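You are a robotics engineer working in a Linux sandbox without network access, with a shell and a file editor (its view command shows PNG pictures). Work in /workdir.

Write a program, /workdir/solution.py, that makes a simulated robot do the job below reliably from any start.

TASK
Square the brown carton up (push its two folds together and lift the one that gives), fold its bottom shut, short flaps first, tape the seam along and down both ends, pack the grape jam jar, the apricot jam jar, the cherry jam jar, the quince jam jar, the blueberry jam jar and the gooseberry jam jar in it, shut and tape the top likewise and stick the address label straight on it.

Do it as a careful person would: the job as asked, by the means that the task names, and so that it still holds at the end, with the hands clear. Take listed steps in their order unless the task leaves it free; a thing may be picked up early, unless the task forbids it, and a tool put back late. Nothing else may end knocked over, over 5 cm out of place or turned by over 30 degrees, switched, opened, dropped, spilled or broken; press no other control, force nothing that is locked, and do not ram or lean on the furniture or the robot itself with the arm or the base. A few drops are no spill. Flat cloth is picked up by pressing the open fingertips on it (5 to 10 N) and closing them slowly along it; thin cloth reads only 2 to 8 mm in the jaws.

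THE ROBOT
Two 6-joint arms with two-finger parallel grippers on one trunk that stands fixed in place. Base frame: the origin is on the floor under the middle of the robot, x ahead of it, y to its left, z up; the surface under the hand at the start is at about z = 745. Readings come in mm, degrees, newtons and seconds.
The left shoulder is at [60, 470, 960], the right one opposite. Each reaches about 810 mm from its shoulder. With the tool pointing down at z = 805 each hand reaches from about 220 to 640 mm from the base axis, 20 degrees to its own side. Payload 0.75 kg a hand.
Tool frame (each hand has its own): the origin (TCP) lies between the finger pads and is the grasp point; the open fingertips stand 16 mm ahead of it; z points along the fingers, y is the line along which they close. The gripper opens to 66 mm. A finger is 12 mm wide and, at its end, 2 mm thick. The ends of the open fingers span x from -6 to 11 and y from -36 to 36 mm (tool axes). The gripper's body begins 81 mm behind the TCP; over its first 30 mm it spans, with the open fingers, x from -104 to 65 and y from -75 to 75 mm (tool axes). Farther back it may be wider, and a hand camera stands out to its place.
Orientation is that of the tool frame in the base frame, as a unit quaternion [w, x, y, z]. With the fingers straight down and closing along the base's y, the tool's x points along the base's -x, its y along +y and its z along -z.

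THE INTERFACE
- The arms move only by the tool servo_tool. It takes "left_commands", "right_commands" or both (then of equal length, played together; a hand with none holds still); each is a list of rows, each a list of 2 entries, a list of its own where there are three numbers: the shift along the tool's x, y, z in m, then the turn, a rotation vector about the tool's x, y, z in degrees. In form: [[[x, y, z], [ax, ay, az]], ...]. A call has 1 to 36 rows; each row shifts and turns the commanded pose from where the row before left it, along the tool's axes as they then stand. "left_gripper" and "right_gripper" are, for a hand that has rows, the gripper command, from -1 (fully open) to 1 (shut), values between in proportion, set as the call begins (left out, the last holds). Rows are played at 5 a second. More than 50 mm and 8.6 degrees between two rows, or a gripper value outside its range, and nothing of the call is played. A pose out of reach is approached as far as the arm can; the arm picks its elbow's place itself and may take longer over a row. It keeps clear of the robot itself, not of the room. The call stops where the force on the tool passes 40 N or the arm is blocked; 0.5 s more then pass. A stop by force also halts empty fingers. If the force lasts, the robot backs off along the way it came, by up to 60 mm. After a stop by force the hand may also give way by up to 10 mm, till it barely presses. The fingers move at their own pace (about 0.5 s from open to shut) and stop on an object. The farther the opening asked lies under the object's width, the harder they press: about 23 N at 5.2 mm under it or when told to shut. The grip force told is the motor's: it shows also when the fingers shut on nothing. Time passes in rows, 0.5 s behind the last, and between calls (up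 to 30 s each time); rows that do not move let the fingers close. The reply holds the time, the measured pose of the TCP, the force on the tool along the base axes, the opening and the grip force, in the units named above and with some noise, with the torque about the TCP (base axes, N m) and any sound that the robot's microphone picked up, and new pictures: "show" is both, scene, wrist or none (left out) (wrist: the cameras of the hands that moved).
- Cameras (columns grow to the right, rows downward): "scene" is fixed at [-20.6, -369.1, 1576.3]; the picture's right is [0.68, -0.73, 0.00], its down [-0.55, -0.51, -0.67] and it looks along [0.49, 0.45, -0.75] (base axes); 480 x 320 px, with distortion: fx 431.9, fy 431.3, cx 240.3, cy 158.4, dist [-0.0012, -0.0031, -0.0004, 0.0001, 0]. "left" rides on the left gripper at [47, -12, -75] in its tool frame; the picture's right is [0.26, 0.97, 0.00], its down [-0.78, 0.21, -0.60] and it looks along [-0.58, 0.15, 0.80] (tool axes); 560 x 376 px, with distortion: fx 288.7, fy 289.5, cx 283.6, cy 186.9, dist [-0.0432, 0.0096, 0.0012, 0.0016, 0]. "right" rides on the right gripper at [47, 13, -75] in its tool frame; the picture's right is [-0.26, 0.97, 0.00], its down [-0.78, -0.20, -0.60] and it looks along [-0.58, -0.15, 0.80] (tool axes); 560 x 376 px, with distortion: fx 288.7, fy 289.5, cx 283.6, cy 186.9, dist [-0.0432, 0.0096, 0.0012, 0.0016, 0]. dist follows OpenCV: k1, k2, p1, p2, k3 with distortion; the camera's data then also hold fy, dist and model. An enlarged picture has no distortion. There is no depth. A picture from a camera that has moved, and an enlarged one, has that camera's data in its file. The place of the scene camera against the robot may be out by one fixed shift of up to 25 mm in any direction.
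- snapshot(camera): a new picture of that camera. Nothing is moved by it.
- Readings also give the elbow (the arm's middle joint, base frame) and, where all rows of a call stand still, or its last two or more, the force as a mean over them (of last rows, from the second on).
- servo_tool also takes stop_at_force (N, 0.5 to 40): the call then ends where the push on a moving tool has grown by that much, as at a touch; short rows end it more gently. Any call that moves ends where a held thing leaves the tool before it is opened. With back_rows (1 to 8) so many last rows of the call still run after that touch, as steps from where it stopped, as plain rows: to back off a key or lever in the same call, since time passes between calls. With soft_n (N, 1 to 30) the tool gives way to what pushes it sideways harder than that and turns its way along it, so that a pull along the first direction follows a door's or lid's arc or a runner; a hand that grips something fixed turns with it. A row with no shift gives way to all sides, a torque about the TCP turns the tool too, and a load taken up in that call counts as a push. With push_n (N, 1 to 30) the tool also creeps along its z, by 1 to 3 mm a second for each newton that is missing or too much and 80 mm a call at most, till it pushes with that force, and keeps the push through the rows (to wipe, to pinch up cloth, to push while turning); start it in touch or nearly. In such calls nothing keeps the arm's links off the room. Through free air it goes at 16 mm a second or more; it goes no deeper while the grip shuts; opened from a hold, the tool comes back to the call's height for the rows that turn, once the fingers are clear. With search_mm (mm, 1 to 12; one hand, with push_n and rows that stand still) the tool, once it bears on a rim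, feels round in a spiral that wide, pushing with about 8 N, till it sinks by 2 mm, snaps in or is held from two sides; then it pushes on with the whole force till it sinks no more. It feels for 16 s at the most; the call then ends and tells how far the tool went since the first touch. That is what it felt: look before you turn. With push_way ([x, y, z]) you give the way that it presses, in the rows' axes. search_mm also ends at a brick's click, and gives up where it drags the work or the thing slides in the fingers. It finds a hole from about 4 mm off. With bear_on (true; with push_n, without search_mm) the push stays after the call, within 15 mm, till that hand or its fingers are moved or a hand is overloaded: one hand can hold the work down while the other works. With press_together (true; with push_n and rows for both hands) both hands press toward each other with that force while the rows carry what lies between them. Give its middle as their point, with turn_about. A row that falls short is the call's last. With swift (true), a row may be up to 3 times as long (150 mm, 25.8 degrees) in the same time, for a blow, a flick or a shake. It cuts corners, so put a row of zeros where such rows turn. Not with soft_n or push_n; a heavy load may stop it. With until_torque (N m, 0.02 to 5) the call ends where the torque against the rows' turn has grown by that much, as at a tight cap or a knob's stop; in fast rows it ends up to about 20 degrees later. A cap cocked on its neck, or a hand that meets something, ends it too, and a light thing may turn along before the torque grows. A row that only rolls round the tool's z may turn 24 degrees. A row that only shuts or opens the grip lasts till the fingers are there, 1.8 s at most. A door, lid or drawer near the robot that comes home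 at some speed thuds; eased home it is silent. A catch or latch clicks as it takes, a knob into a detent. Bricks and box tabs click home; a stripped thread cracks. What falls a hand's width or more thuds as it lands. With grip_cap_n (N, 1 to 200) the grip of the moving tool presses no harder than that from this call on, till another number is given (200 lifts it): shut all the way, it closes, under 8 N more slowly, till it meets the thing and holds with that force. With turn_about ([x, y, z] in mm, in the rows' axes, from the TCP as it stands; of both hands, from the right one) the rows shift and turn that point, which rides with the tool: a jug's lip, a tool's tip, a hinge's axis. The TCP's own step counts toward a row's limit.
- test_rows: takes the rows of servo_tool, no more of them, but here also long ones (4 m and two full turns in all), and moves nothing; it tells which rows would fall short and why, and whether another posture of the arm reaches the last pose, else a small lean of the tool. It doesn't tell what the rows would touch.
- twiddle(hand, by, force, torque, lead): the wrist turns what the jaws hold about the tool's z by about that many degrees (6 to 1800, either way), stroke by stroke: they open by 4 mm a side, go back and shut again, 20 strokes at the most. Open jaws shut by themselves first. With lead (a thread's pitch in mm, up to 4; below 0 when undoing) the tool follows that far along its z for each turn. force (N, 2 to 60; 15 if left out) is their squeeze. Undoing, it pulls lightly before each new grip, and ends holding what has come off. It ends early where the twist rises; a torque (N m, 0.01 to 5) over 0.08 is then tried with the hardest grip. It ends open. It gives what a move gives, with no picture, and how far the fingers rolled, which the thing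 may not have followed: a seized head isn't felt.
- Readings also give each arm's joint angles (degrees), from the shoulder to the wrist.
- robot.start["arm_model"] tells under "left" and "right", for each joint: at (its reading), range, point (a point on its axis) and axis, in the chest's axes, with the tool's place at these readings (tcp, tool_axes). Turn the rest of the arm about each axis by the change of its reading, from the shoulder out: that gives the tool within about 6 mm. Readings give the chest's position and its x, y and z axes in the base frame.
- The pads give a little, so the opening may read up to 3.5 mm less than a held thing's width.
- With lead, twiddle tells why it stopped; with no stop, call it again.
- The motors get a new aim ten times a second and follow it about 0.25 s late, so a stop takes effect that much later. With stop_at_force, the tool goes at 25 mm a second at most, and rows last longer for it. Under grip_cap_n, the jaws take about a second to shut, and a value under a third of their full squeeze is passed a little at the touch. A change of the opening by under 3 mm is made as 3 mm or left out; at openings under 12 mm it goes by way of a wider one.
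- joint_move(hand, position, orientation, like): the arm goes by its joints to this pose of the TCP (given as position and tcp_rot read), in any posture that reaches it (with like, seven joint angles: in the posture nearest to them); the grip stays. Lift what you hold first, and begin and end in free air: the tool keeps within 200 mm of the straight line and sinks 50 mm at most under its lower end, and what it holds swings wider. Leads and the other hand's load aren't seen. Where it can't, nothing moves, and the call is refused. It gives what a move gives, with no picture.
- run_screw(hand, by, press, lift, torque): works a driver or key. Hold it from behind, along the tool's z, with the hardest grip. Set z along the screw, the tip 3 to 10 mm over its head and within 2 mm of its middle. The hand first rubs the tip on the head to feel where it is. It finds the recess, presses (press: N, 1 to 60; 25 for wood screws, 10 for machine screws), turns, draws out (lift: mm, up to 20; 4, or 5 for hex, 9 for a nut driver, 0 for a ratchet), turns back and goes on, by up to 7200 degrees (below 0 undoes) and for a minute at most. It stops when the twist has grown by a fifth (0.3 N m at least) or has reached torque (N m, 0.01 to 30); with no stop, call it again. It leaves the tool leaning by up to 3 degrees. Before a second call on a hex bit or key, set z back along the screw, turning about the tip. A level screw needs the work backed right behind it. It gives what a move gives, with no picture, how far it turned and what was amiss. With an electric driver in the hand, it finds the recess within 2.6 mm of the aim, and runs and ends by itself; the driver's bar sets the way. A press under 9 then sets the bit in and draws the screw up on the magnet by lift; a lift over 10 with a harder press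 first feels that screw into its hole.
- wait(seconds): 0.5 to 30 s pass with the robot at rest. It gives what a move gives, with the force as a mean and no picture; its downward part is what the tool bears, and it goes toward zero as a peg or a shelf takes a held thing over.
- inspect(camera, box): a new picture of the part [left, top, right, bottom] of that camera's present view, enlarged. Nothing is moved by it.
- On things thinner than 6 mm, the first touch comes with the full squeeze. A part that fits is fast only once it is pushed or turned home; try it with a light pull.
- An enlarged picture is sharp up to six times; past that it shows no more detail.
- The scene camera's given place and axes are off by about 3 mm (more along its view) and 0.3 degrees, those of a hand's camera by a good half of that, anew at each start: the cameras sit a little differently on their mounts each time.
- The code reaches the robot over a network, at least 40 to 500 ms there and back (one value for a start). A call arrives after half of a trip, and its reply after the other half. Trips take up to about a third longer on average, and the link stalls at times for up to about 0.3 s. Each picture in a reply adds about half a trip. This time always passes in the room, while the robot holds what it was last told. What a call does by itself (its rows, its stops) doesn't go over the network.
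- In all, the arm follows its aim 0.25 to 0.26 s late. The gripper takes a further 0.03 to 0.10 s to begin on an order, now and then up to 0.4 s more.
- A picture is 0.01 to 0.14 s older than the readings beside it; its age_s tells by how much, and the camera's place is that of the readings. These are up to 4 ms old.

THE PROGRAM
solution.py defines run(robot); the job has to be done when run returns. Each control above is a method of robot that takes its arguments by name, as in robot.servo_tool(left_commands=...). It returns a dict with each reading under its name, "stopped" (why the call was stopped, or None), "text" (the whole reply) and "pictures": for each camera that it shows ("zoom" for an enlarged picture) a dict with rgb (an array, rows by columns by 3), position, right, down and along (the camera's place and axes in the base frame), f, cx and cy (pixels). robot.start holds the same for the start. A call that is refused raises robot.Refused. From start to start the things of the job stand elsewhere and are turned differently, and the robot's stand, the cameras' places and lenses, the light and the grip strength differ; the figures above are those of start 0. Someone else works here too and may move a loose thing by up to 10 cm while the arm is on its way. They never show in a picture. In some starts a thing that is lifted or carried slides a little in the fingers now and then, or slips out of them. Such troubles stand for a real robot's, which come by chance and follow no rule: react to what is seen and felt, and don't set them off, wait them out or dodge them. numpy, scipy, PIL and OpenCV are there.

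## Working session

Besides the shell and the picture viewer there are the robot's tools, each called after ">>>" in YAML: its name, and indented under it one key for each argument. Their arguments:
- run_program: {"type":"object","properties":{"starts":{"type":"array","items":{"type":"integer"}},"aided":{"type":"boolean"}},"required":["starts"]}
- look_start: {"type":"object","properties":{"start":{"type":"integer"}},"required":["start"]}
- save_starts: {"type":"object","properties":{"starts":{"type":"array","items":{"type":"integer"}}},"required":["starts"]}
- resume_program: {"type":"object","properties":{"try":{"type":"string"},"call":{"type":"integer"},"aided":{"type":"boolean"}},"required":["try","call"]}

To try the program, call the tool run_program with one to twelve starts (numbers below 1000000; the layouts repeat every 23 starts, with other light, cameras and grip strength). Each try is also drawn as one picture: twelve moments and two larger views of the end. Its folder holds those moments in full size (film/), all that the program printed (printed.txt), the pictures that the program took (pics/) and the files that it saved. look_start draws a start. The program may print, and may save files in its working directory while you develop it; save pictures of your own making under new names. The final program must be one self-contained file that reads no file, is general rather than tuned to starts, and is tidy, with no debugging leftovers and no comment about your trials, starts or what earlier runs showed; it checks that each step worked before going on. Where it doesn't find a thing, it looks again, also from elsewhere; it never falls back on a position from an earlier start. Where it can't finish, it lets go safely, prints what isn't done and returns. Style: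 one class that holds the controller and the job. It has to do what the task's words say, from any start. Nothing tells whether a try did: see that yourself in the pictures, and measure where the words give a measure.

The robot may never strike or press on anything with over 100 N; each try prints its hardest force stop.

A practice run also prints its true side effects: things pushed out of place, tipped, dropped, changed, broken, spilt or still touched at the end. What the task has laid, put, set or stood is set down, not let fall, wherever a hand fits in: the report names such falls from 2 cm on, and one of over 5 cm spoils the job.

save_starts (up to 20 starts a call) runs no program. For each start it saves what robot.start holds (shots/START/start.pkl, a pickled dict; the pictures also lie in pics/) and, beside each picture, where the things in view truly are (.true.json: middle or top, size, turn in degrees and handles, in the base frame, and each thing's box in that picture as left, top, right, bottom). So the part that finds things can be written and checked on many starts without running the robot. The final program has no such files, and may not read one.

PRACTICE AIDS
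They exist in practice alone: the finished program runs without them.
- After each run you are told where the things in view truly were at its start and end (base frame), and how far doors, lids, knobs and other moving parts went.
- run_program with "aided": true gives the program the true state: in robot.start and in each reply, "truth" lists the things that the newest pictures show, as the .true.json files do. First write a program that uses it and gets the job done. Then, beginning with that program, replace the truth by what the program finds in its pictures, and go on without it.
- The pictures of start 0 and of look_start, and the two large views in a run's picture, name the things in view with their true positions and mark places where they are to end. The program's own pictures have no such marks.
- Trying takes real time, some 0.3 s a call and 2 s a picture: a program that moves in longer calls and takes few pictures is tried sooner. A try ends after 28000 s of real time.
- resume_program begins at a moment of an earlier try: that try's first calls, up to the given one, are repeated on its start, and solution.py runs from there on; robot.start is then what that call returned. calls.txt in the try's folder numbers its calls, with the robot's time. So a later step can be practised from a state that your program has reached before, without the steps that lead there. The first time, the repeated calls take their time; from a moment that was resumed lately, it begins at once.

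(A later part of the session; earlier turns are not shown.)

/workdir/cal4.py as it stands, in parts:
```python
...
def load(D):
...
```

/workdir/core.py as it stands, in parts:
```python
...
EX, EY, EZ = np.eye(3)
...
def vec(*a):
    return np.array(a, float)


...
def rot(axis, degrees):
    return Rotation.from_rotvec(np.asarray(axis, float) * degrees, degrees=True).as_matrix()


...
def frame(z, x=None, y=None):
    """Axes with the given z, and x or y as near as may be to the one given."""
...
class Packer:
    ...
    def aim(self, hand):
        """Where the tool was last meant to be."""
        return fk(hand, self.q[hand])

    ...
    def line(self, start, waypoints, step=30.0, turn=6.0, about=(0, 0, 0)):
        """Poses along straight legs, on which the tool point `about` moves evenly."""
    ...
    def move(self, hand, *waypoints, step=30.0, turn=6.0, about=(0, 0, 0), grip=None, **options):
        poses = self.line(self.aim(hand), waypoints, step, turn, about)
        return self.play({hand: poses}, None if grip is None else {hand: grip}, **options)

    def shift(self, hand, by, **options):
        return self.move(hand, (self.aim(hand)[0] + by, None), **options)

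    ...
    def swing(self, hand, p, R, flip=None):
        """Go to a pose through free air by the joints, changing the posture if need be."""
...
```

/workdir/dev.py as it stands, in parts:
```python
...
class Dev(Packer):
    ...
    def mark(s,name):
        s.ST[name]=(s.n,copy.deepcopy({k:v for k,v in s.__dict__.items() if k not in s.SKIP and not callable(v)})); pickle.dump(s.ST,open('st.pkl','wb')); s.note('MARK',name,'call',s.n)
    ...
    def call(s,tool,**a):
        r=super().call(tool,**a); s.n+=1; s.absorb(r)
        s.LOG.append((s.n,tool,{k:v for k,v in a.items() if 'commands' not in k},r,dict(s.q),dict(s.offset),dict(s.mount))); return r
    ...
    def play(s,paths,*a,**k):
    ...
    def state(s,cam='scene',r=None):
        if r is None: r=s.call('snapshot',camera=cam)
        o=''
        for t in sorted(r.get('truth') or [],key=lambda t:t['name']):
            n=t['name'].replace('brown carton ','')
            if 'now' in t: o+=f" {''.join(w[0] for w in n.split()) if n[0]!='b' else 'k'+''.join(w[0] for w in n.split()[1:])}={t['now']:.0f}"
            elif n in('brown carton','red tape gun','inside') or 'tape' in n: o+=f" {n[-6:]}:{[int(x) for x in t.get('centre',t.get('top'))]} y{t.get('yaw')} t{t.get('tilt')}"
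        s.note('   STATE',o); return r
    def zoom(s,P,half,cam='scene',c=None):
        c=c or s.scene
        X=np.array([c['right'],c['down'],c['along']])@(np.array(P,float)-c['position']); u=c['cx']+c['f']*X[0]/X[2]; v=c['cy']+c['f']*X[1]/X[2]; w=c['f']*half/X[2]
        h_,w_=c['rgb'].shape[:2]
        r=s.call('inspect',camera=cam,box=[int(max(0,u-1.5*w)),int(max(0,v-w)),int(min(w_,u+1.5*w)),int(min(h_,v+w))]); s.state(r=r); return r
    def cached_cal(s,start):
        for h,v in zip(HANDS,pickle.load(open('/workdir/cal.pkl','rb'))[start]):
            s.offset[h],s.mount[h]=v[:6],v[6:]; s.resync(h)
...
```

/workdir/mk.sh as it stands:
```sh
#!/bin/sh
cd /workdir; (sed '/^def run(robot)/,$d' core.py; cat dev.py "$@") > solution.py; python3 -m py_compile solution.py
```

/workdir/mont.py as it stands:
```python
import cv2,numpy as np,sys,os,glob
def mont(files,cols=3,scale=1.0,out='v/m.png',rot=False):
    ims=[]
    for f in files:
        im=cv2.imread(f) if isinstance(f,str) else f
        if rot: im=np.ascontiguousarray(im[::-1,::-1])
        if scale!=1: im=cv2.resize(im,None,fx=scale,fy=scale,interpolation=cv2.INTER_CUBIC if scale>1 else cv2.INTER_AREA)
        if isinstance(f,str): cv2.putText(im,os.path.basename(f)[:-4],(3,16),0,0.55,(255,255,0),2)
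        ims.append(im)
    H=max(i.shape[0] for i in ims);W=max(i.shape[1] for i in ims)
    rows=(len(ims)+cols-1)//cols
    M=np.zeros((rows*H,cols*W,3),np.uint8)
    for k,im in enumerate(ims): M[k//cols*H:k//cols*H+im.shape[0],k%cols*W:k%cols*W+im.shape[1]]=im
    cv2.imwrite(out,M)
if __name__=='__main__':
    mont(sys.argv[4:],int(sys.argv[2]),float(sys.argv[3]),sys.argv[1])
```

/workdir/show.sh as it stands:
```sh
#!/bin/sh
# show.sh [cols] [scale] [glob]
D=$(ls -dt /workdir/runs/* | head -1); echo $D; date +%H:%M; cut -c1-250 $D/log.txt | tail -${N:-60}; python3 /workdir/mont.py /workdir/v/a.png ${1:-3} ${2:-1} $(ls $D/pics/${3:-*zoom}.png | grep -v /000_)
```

>>> run_program:
  starts: [4,13,19]
  aided: true

```text
start 4: the program ran to its end; ended at 31 s after 8 calls; force stops 0; side effects: none; picture: runs/008_start4/film.png
truly, at the start (base frame, mm): grape jam jar middle [544.0, 383.0, 783.0], turned 126.0 degrees; brown carton inside top [317.0, -5.0, 818.0], turned 0.0 degrees; apricot jam jar middle [503.0, 463.0, 783.0], turned 104.0 degrees; cherry jam jar middle [467.0, 342.0, 783.0], turned 138.0 degrees; quince jam jar middle [425.0, 422.0, 783.0], turned 113.0 degrees; blueberry jam jar middle [389.0, 301.0, 783.0], turned 118.0 degrees; gooseberry jam jar middle [347.0, 381.0, 783.0], turned 130.0 degrees; address label middle [443.0, -176.0, 820.0], turned -87.0 degrees; brown carton left wall middle [286.0, 37.0, 753.0], turned to 2.0 degrees (shut 90.0, open 0.0); brown carton left bottom flap middle [287.0, -43.0, 753.0], turned to 0.0 degrees (shut 90.0, open 0.0); brown carton left top flap middle [286.0, 116.0, 753.0], turned to 0.0 degrees (shut 90.0, open 0.0); brown carton front bottom flap middle [317.0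, -47.0, 747.0], turned to 0.0 degrees (shut 90.0, open 0.0); brown carton front top flap middle [316.0, 121.0, 747.0], turned to 0.0 degrees (shut 90.0, open 0.0); brown carton back wall middle [456.0, 38.0, 756.0], turned to 178.0 degrees (shut 90.0, open 0.0); brown carton back bottom flap middle [457.0, -46.0, 756.0], turned to 0.0 degrees (shut 90.0, open 0.0); brown carton back top flap middle [456.0, 121.0, 756.0], turned to 0.0 degrees (shut 90.0, open 0.0)
truly, at the end (base frame, mm): brown carton middle [317.0, 37.0, 747.0], turned 0.0 degrees; grape jam jar middle [544.0, 383.0, 783.0], turned 126.0 degrees; brown carton inside top [317.0, -5.0, 818.0], turned 0.0 degrees; apricot jam jar middle [503.0, 463.0, 783.0], turned 104.0 degrees; cherry jam jar middle [467.0, 342.0, 783.0], turned 138.0 degrees; quince jam jar middle [425.0, 422.0, 783.0], turned 113.0 degrees; blueberry jam jar middle [389.0, 301.0, 783.0], turned 118.0 degrees; gooseberry jam jar middle [347.0, 381.0, 783.0], turned 130.0 degrees; address label middle [443.0, -176.0, 820.0], turned -87.0 degrees; brown carton left top flap middle [286.0, 116.0, 753.0], turned to 0.0 degrees (shut 90.0, open 0.0); label feeder middle [469.0, -175.0, 782.0], turned -87.0 degrees; brown carton front top flap middle [316.0, 121.0, 747.0], turned to 0.0 degrees (shut 90.0, open 0.0); red tape gun middle [363.0, -420.0, 774.0], turned -7.0 degrees; brown carton back top flap middle [456.0, 121.0, 756.0], turned to 0.0 degrees (shut 90.0, open 0.0); brown carton left bottom flap middle [287.0, -43.0, 753.0], turned to 0.0 degrees (shut 90.0, open 0.0); brown carton left wall middle [286.0, 37.0, 753.0], turned to 2.0 degrees (shut 90.0, open 0.0)
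truly, parts that move: brown carton left wall turns from 90 (shut) to 0 (open) degrees: 2 at the start, 2 to 2 on the way, 2 at the end; brown carton left bottom flap turns from 90 (shut) to 0 (open) degrees: 0 at the start, 0 to 0 on the way, 0 at the end; brown carton left top flap turns from 90 (shut) to 0 (open) degrees: 0 at the start, 0 to 0 on the way, 0 at the end; brown carton front bottom flap turns from 90 (shut) to 0 (open) degrees: 0 at the start, 0 to 0 on the way, 0 at the end; brown carton front top flap turns from 90 (shut) to 0 (open) degrees: 0 at the start, 0 to 0 on the way, 0 at the end; brown carton back wall turns from 90 (shut) to 0 (open) degrees: 178 at the start, 178 to 178 on the way, 178 at the end; brown carton back bottom flap turns from 90 (shut) to 0 (open) degrees: 0 at the start, 0 to 0 on the way, 0 at the end; brown carton back top flap turns from 90 (shut) to 0 (open) degrees: 0 at the start, 0 to 0 on the way, 0 at the end

start 13: the program ran to its end; ended at 26 s after 8 calls; force stops 0; side effects: none; picture: runs/008_start13/film.png
truly, at the start (base frame, mm): brown carton middle [383.0, -93.0, 747.0], turned -7.0 degrees; grape jam jar middle [432.0, 310.0, 783.0], turned -115.0 degrees; brown carton inside top [378.0, -135.0, 818.0], turned -7.0 degrees; apricot jam jar middle [383.0, 234.0, 783.0], turned -137.0 degrees; cherry jam jar middle [506.0, 262.0, 783.0], turned -103.0 degrees; quince jam jar middle [457.0, 186.0, 783.0], turned -128.0 degrees; blueberry jam jar middle [580.0, 214.0, 783.0], turned -123.0 degrees; gooseberry jam jar middle [531.0, 139.0, 783.0], turned -111.0 degrees; address label middle [535.0, -354.0, 820.0], turned -97.0 degrees; brown carton left wall middle [353.0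, -90.0, 753.0], turned to 2.0 degrees (shut 90.0, open 0.0); brown carton left bottom flap middle [344.0, -169.0, 753.0], turned to 0.0 degrees (shut 90.0, open 0.0); brown carton left top flap middle [362.0, -10.0, 753.0], turned to 0.0 degrees (shut 90.0, open 0.0); brown carton front bottom flap middle [373.0, -176.0, 747.0], turned to 0.0 degrees (shut 90.0, open 0.0); jam jar board middle [482.0, 224.0, 750.0], turned -123.0 degrees; brown carton front top flap middle [392.0, -10.0, 747.0], turned to 0.0 degrees (shut 90.0, open 0.0); brown carton back wall middle [522.0, -109.0, 756.0], turned to 178.0 degrees (shut 90.0, open 0.0)
truly, at the end (base frame, mm): brown carton middle [383.0, -93.0, 747.0], turned -7.0 degrees; grape jam jar middle [432.0, 310.0, 783.0], turned -115.0 degrees; brown carton inside top [378.0, -135.0, 818.0], turned -7.0 degrees; apricot jam jar middle [383.0, 234.0, 783.0], turned -137.0 degrees; cherry jam jar middle [506.0, 262.0, 783.0], turned -103.0 degrees; quince jam jar middle [457.0, 186.0, 783.0], turned -128.0 degrees; blueberry jam jar middle [580.0, 214.0, 783.0], turned -123.0 degrees; gooseberry jam jar middle [531.0, 139.0, 783.0], turned -111.0 degrees; address label middle [535.0, -354.0, 820.0], turned -97.0 degrees; brown carton left bottom flap middle [344.0, -169.0, 753.0], turned to 0.0 degrees (shut 90.0, open 0.0); brown carton front bottom flap middle [373.0, -176.0, 747.0], turned to 0.0 degrees (shut 90.0, open 0.0); brown carton left wall middle [353.0, -90.0, 753.0], turned to 2.0 degrees (shut 90.0, open 0.0); jam jar board middle [482.0, 224.0, 750.0], turned -123.0 degrees; brown carton back bottom flap middle [512.0, -192.0, 756.0], turned to 0.0 degrees (shut 90.0, open 0.0); brown carton left top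 flap middle [362.0, -10.0, 753.0], turned to 0.0 degrees (shut 90.0, open 0.0); brown carton front top flap middle [392.0, -10.0, 747.0], turned to 0.0 degrees (shut 90.0, open 0.0)
truly, parts that move: brown carton left wall turns from 90 (shut) to 0 (open) degrees: 2 at the start, 2 to 2 on the way, 2 at the end; brown carton left bottom flap turns from 90 (shut) to 0 (open) degrees: 0 at the start, 0 to 0 on the way, 0 at the end; brown carton left top flap turns from 90 (shut) to 0 (open) degrees: 0 at the start, 0 to 0 on the way, 0 at the end; brown carton front bottom flap turns from 90 (shut) to 0 (open) degrees: 0 at the start, 0 to 0 on the way, 0 at the end; brown carton front top flap turns from 90 (shut) to 0 (open) degrees: 0 at the start, 0 to 0 on the way, 0 at the end; brown carton back wall turns from 90 (shut) to 0 (open) degrees: 178 at the start, 178 to 178 on the way, 178 at the end; brown carton back bottom flap turns from 90 (shut) to 0 (open) degrees: 0 at the start, 0 to 0 on the way, 0 at the end

start 19: the program ran to its end; ended at 32 s after 8 calls; force stops 0; side effects: none; picture: runs/008_start19/film.png
truly, at the start (base frame, mm): grape jam jar middle [599.0, 369.0, 783.0], turned 124.0 degrees; brown carton inside top [440.0, -54.0, 818.0], turned 89.0 degrees; apricot jam jar middle [559.0, 449.0, 783.0], turned 102.0 degrees; cherry jam jar middle [520.0, 330.0, 783.0], turned 136.0 degrees; quince jam jar middle [480.0, 410.0, 783.0], turned 111.0 degrees; blueberry jam jar middle [441.0, 291.0, 783.0], turned 116.0 degrees; gooseberry jam jar middle [401.0, 371.0, 783.0], turned 128.0 degrees; address label middle [484.0, -235.0, 820.0], turned -90.0 degrees; brown carton back top flap middle [317.0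, 88.0, 756.0], turned to 0.0 degrees (shut 90.0, open 0.0); brown carton front top flap middle [314.0, -51.0, 747.0], turned to 0.0 degrees (shut 90.0, open 0.0); brown carton back wall middle [401.0, 87.0, 756.0], turned to 178.0 degrees (shut 90.0, open 0.0); brown carton left top flap middle [317.0, -82.0, 753.0], turned to 0.0 degrees (shut 90.0, open 0.0); brown carton left wall middle [397.0, -83.0, 753.0], turned to 2.0 degrees (shut 90.0, open 0.0); brown carton right wall middle [401.0, 117.0, 749.0], turned to 2.0 degrees (shut 90.0, open 0.0); brown carton back bottom flap middle [484.0, 85.0, 756.0], turned to 0.0 degrees (shut 90.0, open 0.0); brown carton front bottom flap middle [481.0, -55.0, 747.0], turned to 0.0 degrees (shut 90.0, open 0.0)
truly, at the end (base frame, mm): brown carton middle [398.0, -53.0, 747.0], turned 89.0 degrees; grape jam jar middle [599.0, 369.0, 783.0], turned 124.0 degrees; brown carton inside top [440.0, -54.0, 818.0], turned 89.0 degrees; apricot jam jar middle [559.0, 449.0, 783.0], turned 102.0 degrees; cherry jam jar middle [520.0, 330.0, 783.0], turned 136.0 degrees; quince jam jar middle [480.0, 410.0, 783.0], turned 111.0 degrees; blueberry jam jar middle [441.0, 291.0, 783.0], turned 116.0 degrees; gooseberry jam jar middle [401.0, 371.0, 783.0], turned 128.0 degrees; address label middle [484.0, -235.0, 820.0], turned -90.0 degrees; brown carton right top flap middle [321.0, 118.0, 749.0], turned to -0.0 degrees (shut 90.0, open 0.0); brown carton back top flap middle [317.0, 88.0, 756.0], turned to 0.0 degrees (shut 90.0, open 0.0); brown carton right wall middle [401.0, 117.0, 749.0], turned to 2.0 degrees (shut 90.0, open 0.0); brown carton left top flap middle [317.0, -82.0, 753.0], turned to 0.0 degrees (shut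 90.0, open 0.0); brown carton back wall middle [401.0, 87.0, 756.0], turned to 178.0 degrees (shut 90.0, open 0.0); label feeder middle [510.0, -235.0, 782.0], turned -90.0 degrees; brown carton left wall middle [397.0, -83.0, 753.0], turned to 2.0 degrees (shut 90.0, open 0.0)
truly, parts that move: brown carton back top flap turns from 90 (shut) to 0 (open) degrees: 0 at the start, 0 to 0 on the way, 0 at the end; brown carton front top flap turns from 90 (shut) to 0 (open) degrees: 0 at the start, 0 to 0 on the way, 0 at the end; brown carton back wall turns from 90 (shut) to 0 (open) degrees: 178 at the start, 178 to 178 on the way, 178 at the end; brown carton left top flap turns from 90 (shut) to 0 (open) degrees: 0 at the start, 0 to 0 on the way, 0 at the end; brown carton left wall turns from 90 (shut) to 0 (open) degrees: 2 at the start, 2 to 2 on the way, 2 at the end; brown carton right wall turns from 90 (shut) to 0 (open) degrees: 2 at the start, 2 to 2 on the way, 2 at the end; brown carton back bottom flap turns from 90 (shut) to 0 (open) degrees: 0 at the start, 0 to 0 on the way, 0 at the end; brown carton front bottom flap turns from 90 (shut) to 0 (open) degrees: 0 at the start, 0 to 0 on the way, 0 at the end
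```

```bash
cd /workdir; grep -A1 calibrated runs/008*/log.txt | cut -c1-260; ./show.sh 6 0.5 '*t'
```

```text
runs/008_start13/log.txt:calibrated 1994 0.6691381452124363 [[0.61, 0.22, 0.13, -2.69, -3.12, 0.73, -2.48, 1.61, 2.04, 0.15, -0.02, -0.01], [0.38, 0.35, -0.18, -3.46, -1.84, -1.92, 1.07, 0.55, 1.34, -0.02, 0.13, -0.01]]
runs/008_start13/log.txt-True 6.4194302379999995
--
runs/008_start19/log.txt:calibrated 2360 0.7230709144758001 [[1.19, 0.28, 0.01, -4.58, 0.37, -3.16, 0.71, 1.01, -1.74, 0.01, -0.0, 0.0], [-0.63, 0.71, 0.02, 0.63, 0.55, 1.26, -0.08, 0.29, 1.62, 0.05, -0.27, 0.0]]
runs/008_start19/log.txt-True 5.801786268
--
runs/008_start4/log.txt:calibrated 2746 0.7338104039091407 [[-0.77, 0.36, -0.02, 1.5, -1.29, -0.09, 0.44, 2.53, -0.73, -0.09, -0.08, -0.01], [-2.45, 0.51, -0.0, 2.81, 2.41, 3.67, 0.41, 1.73, 0.18, 0.05, -0.18, 0.0]]
runs/008_start4/log.txt-True 5.820895929
/workdir/runs/008_start4
00:48
1 play t4 |l [332 441 1096] e[2 1 6] r[0 -1 0] F[1 0 -1] w66 |r [329 -443 1092] e[-1 -3 2] r[2 -1 0] F[0 0 -1] w66
2 play t8 |l [471 482 1097] e[1 2 7] r[0 -1 0] F[4 0 2] w66 |r [470 -482 1093] e[0 -2 3] r[1 -1 0] F[1 -1 0] w66
3 play t11 |l [401 400 1107] e[1 0 7] r[0 -1 0] F[4 -1 3] w66 |r [399 -403 1104] e[-1 -3 4] r[1 -1 0] F[-1 0 -3] w66
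4 play t16 |l [301 331 1065] e[1 1 5] r[0 -1 0] F[1 1 0] w66 |r [301 -332 1066] e[1 -2 6] r[1 -1 0] F[1 0 1] w66
5 play t20 |l [400 262 1086] e[0 2 6] r[0 -1 0] F[-3 3 -3] w66 |r [401 -265 1088] e[1 -5 8] r[1 -1 0] F[-1 -2 0] w66
6 play t24 |l [330 190 1056] e[0 0 6] r[0 -1 0] F[-2 2 -1] w66 |r [330 -191 1059] e[0 -1 9] r[1 -1 0] F[3 4 2] w66
7 play t27 |l [372 169 1016] e[2 -1 6] r[0 -1 0] F[4 -4 1] w66 |r [370 -170 1020] e[0 0 10] r[2 -1 0] F[-2 -2 -1] w66
8 play t31 |l [301 231 1097] e[1 1 7] r[0 -1 0] F[2 -2 1] w66 |r [300 -233 1097] e[0 -3 7] r[2 -1 0] F[1 0 0] w66
calibrated 2746 0.7338104039091407 [[-0.77, 0.36, -0.02, 1.5, -1.29, -0.09, 0.44, 2.53, -0.73, -0.09, -0.08, -0.01], [-2.45, 0.51, -0.0, 2.81, 2.41, 3.67, 0.41, 1.73, 0.18, 0.05, -0.18, 0.0]]
True 5.820895929
```

View /workdir/v/a.png

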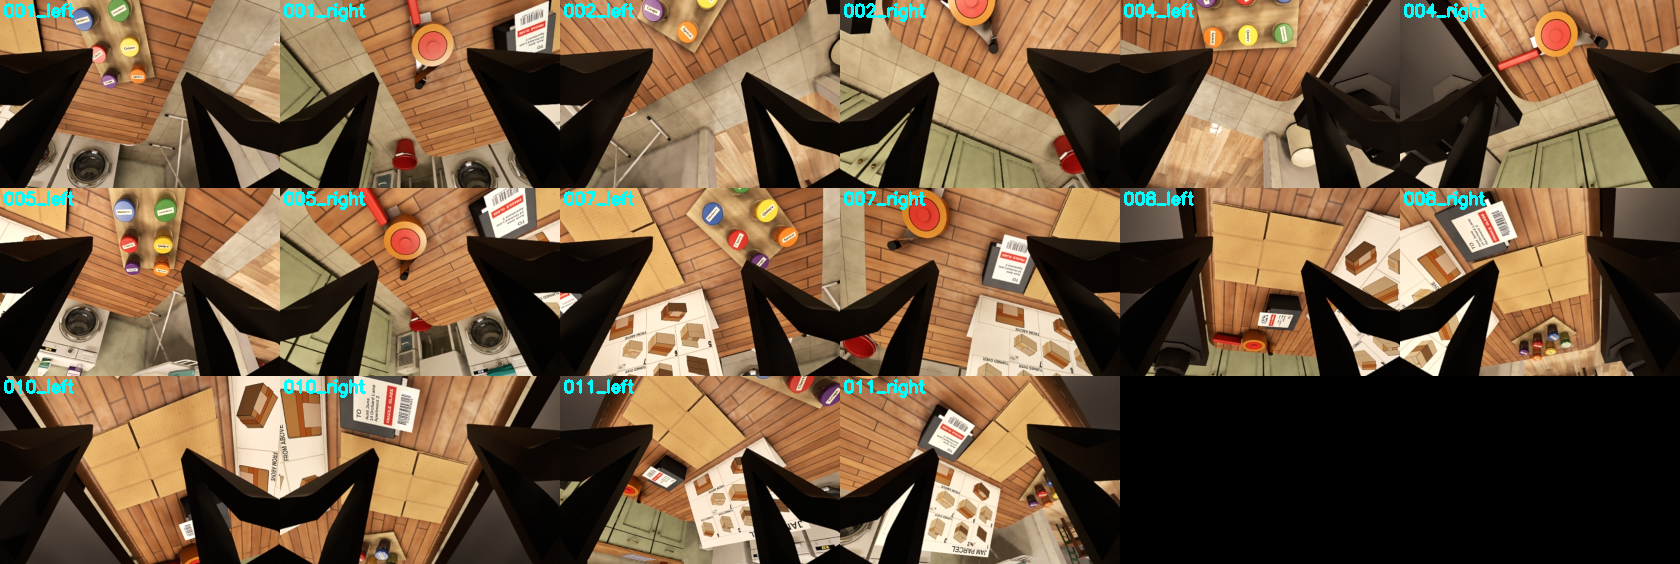

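```bash
cd /workdir; cat > savecal.py <<'EOF'
import pickle,glob,numpy as np,os
C=pickle.load(open('cal.pkl','rb')) if os.path.exists('cal.pkl') else {}
for f in sorted(glob.glob('runs/*/views.pkl')):
    v,o,m,T=pickle.load(open(f,'rb'))[:4]; C[int(f.split('start')[1].split('/')[0])]=[np.r_[o[h],m[h]] for h in('left','right')]
pickle.dump(C,open('cal.pkl','wb')); print(sorted(C))
EOF
python3 savecal.py
cat > e1.py <<'EOF'
def fork(d,tilt,ysign,corner,depth):
    t=np.radians(tilt); z=d*np.sin(t)-EZ*np.cos(t); n=d*np.cos(t)+EZ*np.sin(t)
    return corner+33*n+(depth-16)*z, frame(z,y=ysign*n)
def job(b):
    b.cached_cal(19)
    c=vec(398,-53,745); Rc=rot(EZ,89); ex=Rc[:,0]
    A=c-102*ex+4*EZ; B=c+242*ex+9*EZ
    pl=lambda P,t=20,dep=8: fork(-ex,t,1,P,dep)
    pr=lambda P,t=20,dep=3: fork(ex,t,-1,P,dep)
    p,R=pl(B+12*ex+100*EZ); b.swing('left',p,R); p,R=pr(A-12*ex+100*EZ); b.swing('right',p,R)
    b.move('left',pl(B+12*ex+15*EZ)); b.move('right',pr(A-12*ex+15*EZ))
    b.move('left',pl(B+12*ex),step=5); b.move('right',pr(A-12*ex),step=5)
    b.move('right',pr(A),step=5); b.move('left',pl(B-3*ex),step=5)
    b.zoom(c+70*ex+[0,0,50],170)
    b.mark('a')
    def Bp(th): t=np.radians(th); return c+ex*(100+140*np.cos(t)+2-3)+EZ*(4+140*np.sin(t))
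    last=2
    for th in (8,15,30,50,70,90):
        b.move('left',*[pl(Bp(a),20+a*0.2,8+min(a,30)*0.3) for a in np.linspace(last,th,5)[1:]],step=8); last=th
        b.zoom(c+70*ex+[0,0,50],170)
    b.mark('b')
    b.shift('left',30*ex+10*EZ); b.zoom(c+70*ex+[0,0,50],170)
    b.shift('left',100*ex+30*EZ); b.zoom(c+70*ex+[0,0,50],170)
EOF
./mk.sh e1.py
```

```text
[4, 13, 19]
```

>>> run_program:
  starts: [19]
  aided: true

```text
start 19: the program ran to its end; ended at 47 s after 25 calls; force stops 0; side effects: none; picture: runs/009_start19/film.png
truly, at the start (base frame, mm): grape jam jar middle [599.0, 369.0, 783.0], turned 124.0 degrees; brown carton inside top [440.0, -54.0, 818.0], turned 89.0 degrees; apricot jam jar middle [559.0, 449.0, 783.0], turned 102.0 degrees; cherry jam jar middle [520.0, 330.0, 783.0], turned 136.0 degrees; quince jam jar middle [480.0, 410.0, 783.0], turned 111.0 degrees; blueberry jam jar middle [441.0, 291.0, 783.0], turned 116.0 degrees; gooseberry jam jar middle [401.0, 371.0, 783.0], turned 128.0 degrees; address label middle [484.0, -235.0, 820.0], turned -90.0 degrees; brown carton back top flap middle [317.0, 88.0, 756.0], turned to 0.0 degrees (shut 90.0, open 0.0); brown carton front top flap middle [314.0, -51.0, 747.0], turned to 0.0 degrees (shut 90.0, open 0.0); brown carton back wall middle [401.0, 87.0, 756.0], turned to 178.0 degrees (shut 90.0, open 0.0); brown carton left top flap middle [317.0, -82.0, 753.0], turned to 0.0 degrees (shut 90.0, open 0.0); brown carton left wall middle [397.0, -83.0, 753.0], turned to 2.0 degrees (shut 90.0, open 0.0); brown carton right wall middle [401.0, 117.0, 749.0], turned to 2.0 degrees (shut 90.0, open 0.0); brown carton back bottom flap middle [484.0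, 85.0, 756.0], turned to 0.0 degrees (shut 90.0, open 0.0); brown carton front bottom flap middle [481.0, -55.0, 747.0], turned to 0.0 degrees (shut 90.0, open 0.0)
truly, at the end (base frame, mm): brown carton middle [405.0, -50.0, 747.0], turned 92.0 degrees; grape jam jar middle [599.0, 369.0, 783.0], turned 124.0 degrees; brown carton inside top [447.0, -48.0, 818.0], turned 92.0 degrees; apricot jam jar middle [559.0, 449.0, 783.0], turned 102.0 degrees; cherry jam jar middle [520.0, 330.0, 783.0], turned 136.0 degrees; quince jam jar middle [480.0, 410.0, 783.0], turned 111.0 degrees; blueberry jam jar middle [441.0, 291.0, 783.0], turned 116.0 degrees; gooseberry jam jar middle [401.0, 371.0, 783.0], turned 128.0 degrees; address label middle [484.0, -235.0, 820.0], turned -90.0 degrees; brown carton left wall middle [406.0, -80.0, 753.0], turned to 2.0 degrees (shut 90.0, open 0.0); brown carton left top flap middle [326.0, -82.0, 753.0], turned to 0.2 degrees (shut 90.0, open 0.0); brown carton left bottom flap middle [486.0, -77.0, 753.0], turned to 0.2 degrees (shut 90.0, open 0.0); brown carton front top flap middle [322.0, -52.0, 747.0], turned to 0.0 degrees (shut 90.0, open 0.0); brown carton front bottom flap middle [489.0, -47.0, 747.0], turned to 0.0 degrees (shut 90.0, open 0.0); label feeder middle [510.0, -235.0, 782.0], turned -90.0 degrees; brown carton back wall middle [401.0, 90.0, 756.0], turned to 178.0 degrees (shut 90.0, open 0.0)
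truly, parts that move: brown carton back top flap turns from 90 (shut) to 0 (open) degrees: 0 at the start, 0 to 0 on the way, 0 at the end; brown carton front top flap turns from 90 (shut) to 0 (open) degrees: 0 at the start, 0 to 0 on the way, 0 at the end; brown carton back wall turns from 90 (shut) to 0 (open) degrees: 178 at the start, 178 to 178 on the way, 178 at the end; brown carton left top flap turns from 90 (shut) to 0 (open) degrees: 0 at the start, 0 to 0.2 on the way, 0.2 at the end; brown carton left wall turns from 90 (shut) to 0 (open) degrees: 2 at the start, 2 to 2 on the way, 2 at the end; brown carton right wall turns from 90 (shut) to 0 (open) degrees: 2 at the start, 2 to 2 on the way, 2 at the end; brown carton back bottom flap turns from 90 (shut) to 0 (open) degrees: 0 at the start, 0 to 0 on the way, 0 at the end; brown carton front bottom flap turns from 90 (shut) to 0 (open) degrees: 0 at the start, 0 to 0 on the way, 0 at the end
```

```bash
cd /workdir; ./show.sh 3 1
```

```text
/workdir/runs/009_start19
00:49
1 swing t3 |l [402 176 876] e[0 3 3] r[0 0 1] F[-6 4 2] w66
2 swing t7 |r [397 -138 870] e[0 3 -3] r[0 1 0] F[9 8 -2] w66
3 play t9 |l [402 174 789] e[0 1 1] r[0 0 0] F[-1 0 0] w66
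4 play t11 |r [397 -139 790] e[1 2 2] r[0 0 0] F[0 0 -1] w66
5 play t13 |l [401 174 772] e[-1 2 -1] r[0 0 0] F[-2 1 -2] w66
6 play t15 |r [396 -139 774] e[0 1 2] r[0 0 0] F[0 0 -1] w66
7 play t17 |r [397 -129 773] e[1 -1 1] r[0 0 0] F[-1 -1 -2] w66
8 play t20 |l [403 163 771] e[1 5 -2] r[0 0 0] F[2 2 0] w66
   STATE  kbf=0 ktf=0 kw=178 inside:[440, -55, 819] y88.0 tNone lbf=0 ltf=0 lw=2 rbf=-0 rw=2
MARK a call 9
10 play t22 |l [404 162 782] e[2 6 -4] r[0 0 1] F[2 2 -3] w66
   STATE  ktf=0 kw=178 fbf=0 inside:[441, -58, 822] y88.0 tNone lbf=0 ltf=0 lw=2 rbf=-0 rw=2
12 play t26 |l [405 161 796] e[3 8 -5] r[1 0 1] F[3 1 -4] w66
   STATE  ktf=0 kw=178 fbf=0 inside:[441, -62, 825] y88.0 tNone lbf=0 ltf=0 lw=2 rbf=-0 rw=2
14 play t29 |l [410 154 827] e[8 17 -5] r[1 0 1] F[1 8 1] w66
   STATE  kw=178 fbf=0 ftf=0 inside:[444, -73, 833] y88.0 tNone lbf=0 ltf=0 lw=2 rbf=-0 rw=2
16 play t33 |l [411 126 866] e[11 19 -6] r[1 0 1] F[-1 10 0] w66
   STATE  ktf=0 kw=178 fbf=0 inside:[446, -92, 847] y88.0 tNone lbf=0 ltf=0 lw=2 rbf=-0 rw=2
18 play t37 |l [415 85 893] e[15 19 -6] r[1 0 2] F[3 8 -1] w66
   STATE  ktf=0 kw=178 inside:[451, -106, 858] y87.0 tNone lbf=0 ltf=0 lw=2 rbf=-0 rtf=-0 rw=2
20 play t41 |l [433 54 915] e[34 34 6] r[1 -1 3] F[-6 24 10] w66
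   STATE  kbf=0 ktf=0 kw=178 inside:[455, -117, 863] y84.0 tNone lbf=0 lw=2 rbf=-0 rtf=-0 rw=2
MARK b call 21
22 play t43 |l [408 59 911] e[8 10 -8] r[1 0 1] F[8 -1 -2] w66
   STATE  ktf=0 kw=178 inside:[453, -108, 862] y88.0 tNone lbf=0 ltf=0 lw=2 rbf=-0 rtf=-0 rw=2
24 play t46 |l [402 149 949] e[0 -1 0] r[0 0 0] F[4 -2 0] w66
   STATE  kw=178 fbf=0 ftf=0 inside:[447, -48, 818] y92.0 tNone lbf=0 ltf=0 lw=2 rw=2
```

View /workdir/v/a.png

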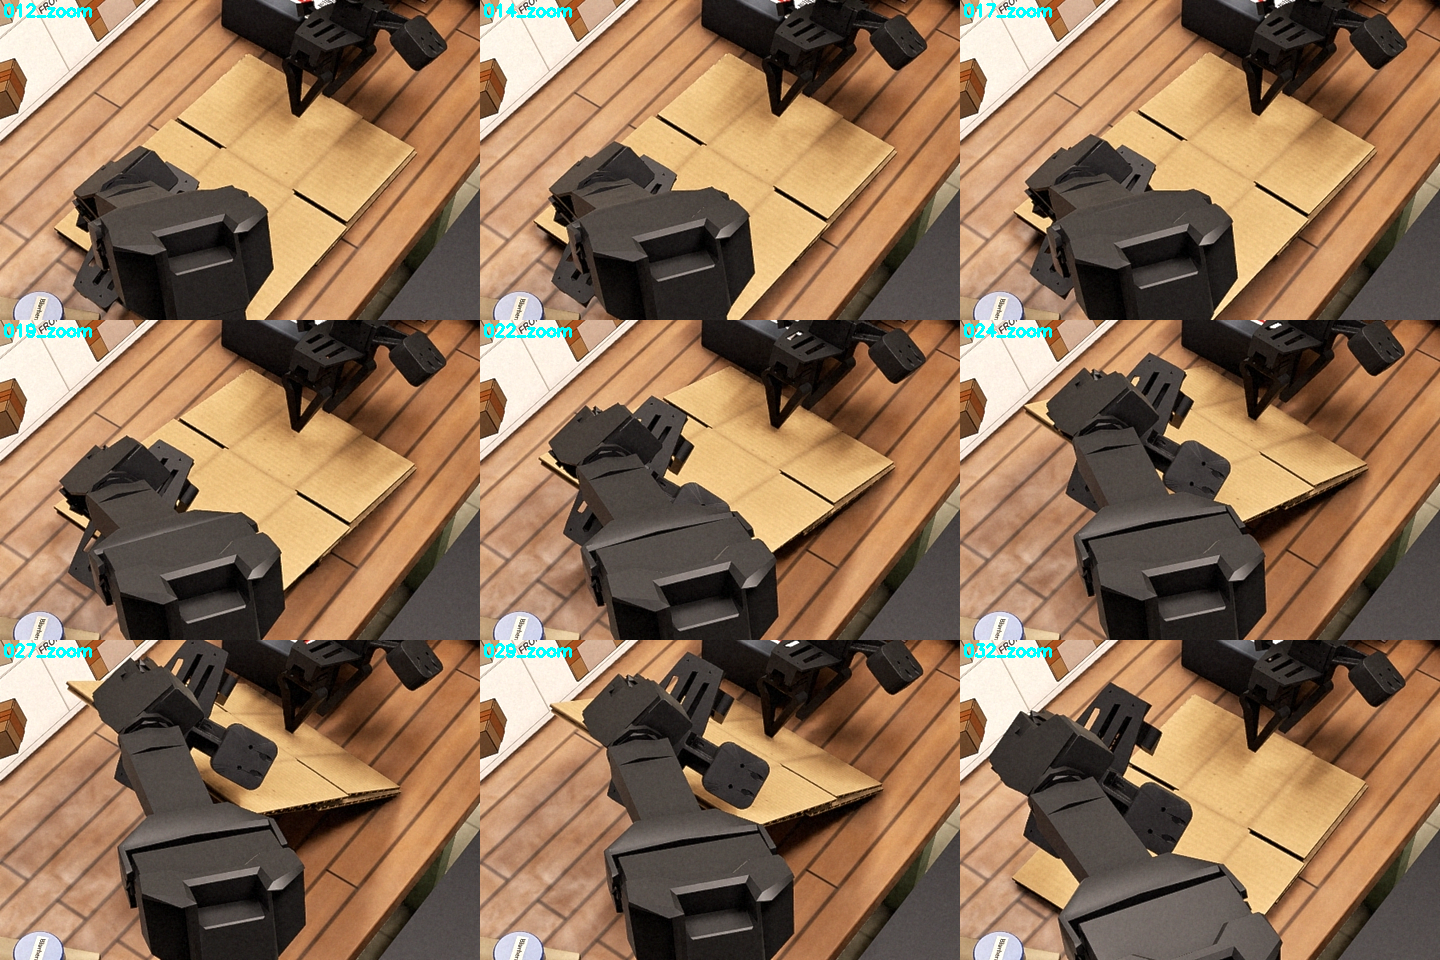

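```bash
cd /workdir; sed -i "s/={t\['now'\]:.0f}/={t['now']:g}/" dev.py
cat > e1.py <<'EOF'
def job(b):
    b.cached_cal(19)
    c=vec(398,-53,745); Rc=rot(EZ,89); ex=Rc[:,0]
    A=c-102*ex+1*EZ; B=c+242*ex+1*EZ
    def tip(d,P,t=0):
        t=np.radians(t); z=d*np.sin(t)-EZ*np.cos(t); R=frame(z,x=-d); return P-16*z+6*R[:,0],R
    pl=lambda P,t=0: tip(-ex,P,t)
    pr=lambda P,t=0: tip(ex,P,t)
    p,R=pl(B+12*ex+100*EZ); b.swing('left',p,R); p,R=pr(A-12*ex+100*EZ); b.swing('right',p,R)
    b.move('left',pl(B+12*ex+15*EZ),grip=0); b.move('right',pr(A-12*ex+15*EZ),grip=0)
    b.move('left',pl(B+12*ex),step=5); b.move('right',pr(A-12*ex),step=5)
    b.play({'left':b.line(b.aim('left'),[pl(B)],4),'right':b.line(b.aim('right'),[pr(A)],4)},show='wrist')
    b.zoom(c+70*ex+[0,0,50],170)
    b.mark('a')
    for d in (5,10,15,20,25,30,35):
        r=b.play({'left':b.line(b.aim('left'),[pl(B-d*ex)],2),'right':b.line(b.aim('right'),[pr(A+d*ex)],2)})
        b.state(r=r)
        if r['stopped']: break
    b.zoom(c+70*ex+[0,0,50],170)
    for i in range(4): b.state(r=b.shift('left',8*EZ,step=2))
    b.zoom(c+70*ex+[0,0,50],170)
    b.call('snapshot',camera='left')
EOF
./mk.sh e1.py
```

```text
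(no output)
```

>>> run_program:
  starts: [19]
  aided: true

```text
start 19: the program ran to its end; ended at 42 s after 22 calls; force stops 0; side effects: jam carton left is still touched; jam carton back is still touched; picture: runs/010_start19/film.png
truly, at the start (base frame, mm): grape jam jar middle [599.0, 369.0, 783.0], turned 124.0 degrees; brown carton inside top [440.0, -54.0, 818.0], turned 89.0 degrees; apricot jam jar middle [559.0, 449.0, 783.0], turned 102.0 degrees; cherry jam jar middle [520.0, 330.0, 783.0], turned 136.0 degrees; quince jam jar middle [480.0, 410.0, 783.0], turned 111.0 degrees; blueberry jam jar middle [441.0, 291.0, 783.0], turned 116.0 degrees; gooseberry jam jar middle [401.0, 371.0, 783.0], turned 128.0 degrees; address label middle [484.0, -235.0, 820.0], turned -90.0 degrees; brown carton back top flap middle [317.0, 88.0, 756.0], turned to 0.0 degrees (shut 90.0, open 0.0); brown carton front top flap middle [314.0, -51.0, 747.0], turned to 0.0 degrees (shut 90.0, open 0.0); brown carton back wall middle [401.0, 87.0, 756.0], turned to 178.0 degrees (shut 90.0, open 0.0); brown carton left top flap middle [317.0, -82.0, 753.0], turned to 0.0 degrees (shut 90.0, open 0.0); brown carton left wall middle [397.0, -83.0, 753.0], turned to 2.0 degrees (shut 90.0, open 0.0); brown carton right wall middle [401.0, 117.0, 749.0], turned to 2.0 degrees (shut 90.0, open 0.0); brown carton back bottom flap middle [484.0, 85.0, 756.0], turned to 0.0 degrees (shut 90.0, open 0.0); brown carton front bottom flap middle [481.0, -55.0, 747.0], turned to 0.0 degrees (shut 90.0, open 0.0)
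truly, at the end (base frame, mm): brown carton middle [412.0, -54.0, 753.0], turned 89.0 degrees; grape jam jar middle [599.0, 369.0, 783.0], turned 124.0 degrees; brown carton inside top [454.0, -60.0, 825.0], turned 89.0 degrees; apricot jam jar middle [559.0, 449.0, 783.0], turned 102.0 degrees; cherry jam jar middle [520.0, 330.0, 783.0], turned 136.0 degrees; quince jam jar middle [480.0, 410.0, 783.0], turned 111.0 degrees; blueberry jam jar middle [441.0, 291.0, 783.0], turned 116.0 degrees; gooseberry jam jar middle [401.0, 371.0, 783.0], turned 128.0 degrees; address label middle [484.0, -235.0, 820.0], turned -90.0 degrees; brown carton left wall middle [411.0, -85.0, 758.0], turned to 2.0 degrees (shut 90.0, open 0.0); brown carton right wall middle [415.0, 115.0, 767.0], turned to 2.0 degrees (shut 90.0, open 0.0); brown carton left bottom flap middle [491.0, -86.0, 758.0], turned to 0.0 degrees (shut 90.0, open 0.0); brown carton back wall middle [415.0, 85.0, 772.0], turned to 178.0 degrees (shut 90.0, open 0.0); brown carton right bottom flap middle [495.0, 113.0, 767.0], turned to -0.0 degrees (shut 90.0, open 0.0); brown carton left top flap middle [331.0, -83.0, 758.0], turned to 0.0 degrees (shut 90.0, open 0.0); brown carton right top flap middle [336.0, 117.0, 767.0], turned to -0.0 degrees (shut 90.0, open 0.0)
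truly, parts that move: brown carton back top flap turns from 90 (shut) to 0 (open) degrees: 0 at the start, 0 to 0 on the way, 0 at the end; brown carton front top flap turns from 90 (shut) to 0 (open) degrees: 0 at the start, 0 to 0 on the way, 0 at the end; brown carton back wall turns from 90 (shut) to 0 (open) degrees: 178 at the start, 178 to 178 on the way, 178 at the end; brown carton left top flap turns from 90 (shut) to 0 (open) degrees: 0 at the start, 0 to 0 on the way, 0 at the end; brown carton left wall turns from 90 (shut) to 0 (open) degrees: 2 at the start, 2 to 2 on the way, 2 at the end; brown carton right wall turns from 90 (shut) to 0 (open) degrees: 2 at the start, 2 to 2 on the way, 2 at the end; brown carton back bottom flap turns from 90 (shut) to 0 (open) degrees: 0 at the start, 0 to 0 on the way, 0 at the end; brown carton front bottom flap turns from 90 (shut) to 0 (open) degrees: 0 at the start, 0 to 0 on the way, 0 at the end
```

```bash
cd /workdir; ./show.sh 3 1 '*'
```

```text
/workdir/runs/010_start19
00:52
1 swing t2 |l [402 210 865] e[-1 3 3] r[0 0 0] F[-8 5 1] w66
2 swing t4 |r [396 -171 858] e[0 2 -4] r[0 0 0] F[8 9 -2] w66
3 play t6 |l [402 208 778] e[-1 1 1] r[0 0 0] F[-1 1 0] w0
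4 play t8 |r [396 -172 779] e[0 1 2] r[0 0 0] F[1 2 0] w0
5 play t11 |l [402 208 760] e[-1 1 -2] r[0 0 0] F[0 0 -1] w0
6 play t13 |r [395 -172 762] e[-1 1 0] r[0 0 0] F[2 3 -1] w0
7 play t15 |l [402 196 763] e[0 1 1] r[0 0 0] F[-2 2 0] w0 |r [396 -160 762] e[0 1 0] r[0 0 0] F[1 1 -1] w0
   STATE  carton:[398, -53, 747] y89.0 t0 kw=178 fbf=0 inside:[440, -54, 818] y89.0 tNone lbf=0 ltf=0 lw=2 rbf=-0 rtf=-0 rw=2
MARK a call 8
9 play t18 |l [403 195 761] e[1 6 -1] r[1 0 0] F[-5 5 1] w0 |r [397 -160 761] e[1 -4 -1] r[0 0 0] F[0 -1 1] w0
   STATE  carton:[398, -54, 748] y89.0 t1 kw=178 fbf=0 inside:[440, -54, 820] y89.0 tNone lbf=0 ltf=0 lw=2 rbf=-0 rtf=-0 rw=2
10 play t20 |l [405 195 762] e[3 10 0] r[1 0 1] F[-1 4 2] w0 |r [398 -160 761] e[2 -9 -1] r[-1 0 0] F[-5 -7 2] w0
   STATE  carton:[398, -54, 748] y88.0 t1 kw=178 fbf=0 inside:[440, -54, 820] y88.0 tNone lbf=0 ltf=0 lw=2 rbf=-0 rtf=-0 rw=2
11 play t22 |l [405 195 761] e[3 15 -1] r[1 1 1] F[-8 12 4] w0 |r [399 -160 762] e[3 -14 0] r[-1 1 -1] F[-6 -11 3] w0
   STATE  carton:[400, -54, 748] y89.0 t1 kw=178 fbf=0 inside:[442, -54, 820] y89.0 tNone lbf=0 ltf=0 lw=2 rbf=-0 rtf=-0 rw=2
12 play t24 |l [407 194 763] e[5 19 1] r[1 1 1] F[-9 16 5] w0 |r [402 -160 760] e[6 -19 -2] r[-2 1 -1] F[-10 -17 3] w0
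   STATE  carton:[402, -54, 748] y89.0 t1 kw=178 fbf=0 inside:[444, -55, 819] y89.0 tNone lbf=0 ltf=0 lw=2 rbf=-0 rtf=-0 rw=2
13 play t26 |l [409 194 762] e[7 24 0] r[2 1 1] F[-10 18 9] w0 |r [404 -160 761] e[8 -24 -1] r[-2 1 -2] F[-10 -20 6] w0
   STATE  carton:[404, -55, 748] y89.0 t1 kw=178 fbf=0 inside:[446, -55, 820] y89.0 tNone lbf=0 ltf=0 lw=2 rbf=-0 rtf=-0 rw=2
14 play t29 |l [410 194 762] e[9 29 0] r[2 1 2] F[-13 23 10] w0 |r [405 -160 760] e[9 -29 -2] r[-3 1 -2] F[-12 -23 8] w0
   STATE  carton:[405, -55, 748] y89.0 t1 kw=178 fbf=0 inside:[447, -55, 819] y89.0 tNone lbf=0 ltf=0 lw=2 rbf=-0 rtf=-0 rw=2
15 play t31 |l [412 194 763] e[11 34 1] r[3 1 2] F[-14 26 12] w0 |r [408 -160 760] e[11 -34 -2] r[-3 1 -2] F[-14 -27 9] w0
   STATE  carton:[407, -55, 747] y89.0 t0 kw=178 fbf=0 inside:[449, -55, 819] y89.0 tNone lbf=0 ltf=0 lw=2 rbf=-0 rtf=-0 rw=2
   STATE  carton:[408, -55, 747] y89.0 t0 kw=178 inside:[450, -55, 819] y89.0 tNone lbf=0 ltf=0 lw=2 rbf=-0 rtf=-0 rw=2
17 play t34 |l [413 193 764] e[11 34 -6] r[3 1 2] F[-7 18 3] w0
   STATE  carton:[408, -55, 747] y89.0 t0 kw=178 inside:[451, -56, 819] y89.0 tNone lbf=0 ltf=0 lw=2 rbf=-0 rtf=-0 rw=2
18 play t36 |l [413 194 766] e[11 34 -12] r[3 1 2] F[0 15 -3] w0
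   STATE  carton:[409, -54, 747] y89.0 t0 kw=178 inside:[451, -55, 819] y89.0 tNone lbf=0 ltf=0 lw=2 rbf=-0 rtf=-0 rw=2
19 play t38 |l [415 194 777] e[13 34 -9] r[3 1 3] F[0 13 -3] w0
   STATE  carton:[410, -54, 751] y89.0 t2 kw=178 inside:[452, -58, 822] y89.0 tNone lbf=0 ltf=0 lw=2 rbf=-0 rtf=-0 rw=2
20 play t41 |l [417 193 787] e[15 33 -7] r[3 1 3] F[5 11 -1] w0
   STATE  carton:[411, -54, 753] y89.0 t4 kw=178 inside:[453, -60, 825] y89.0 tNone lbf=0 ltf=0 lw=2 rbf=-0 rtf=-0 rw=2
   STATE  carton:[412, -54, 753] y89.0 t4 kw=178 inside:[454, -60, 825] y89.0 tNone lbf=0 ltf=0 lw=2 rbf=-0 rtf=-0 rw=2
```

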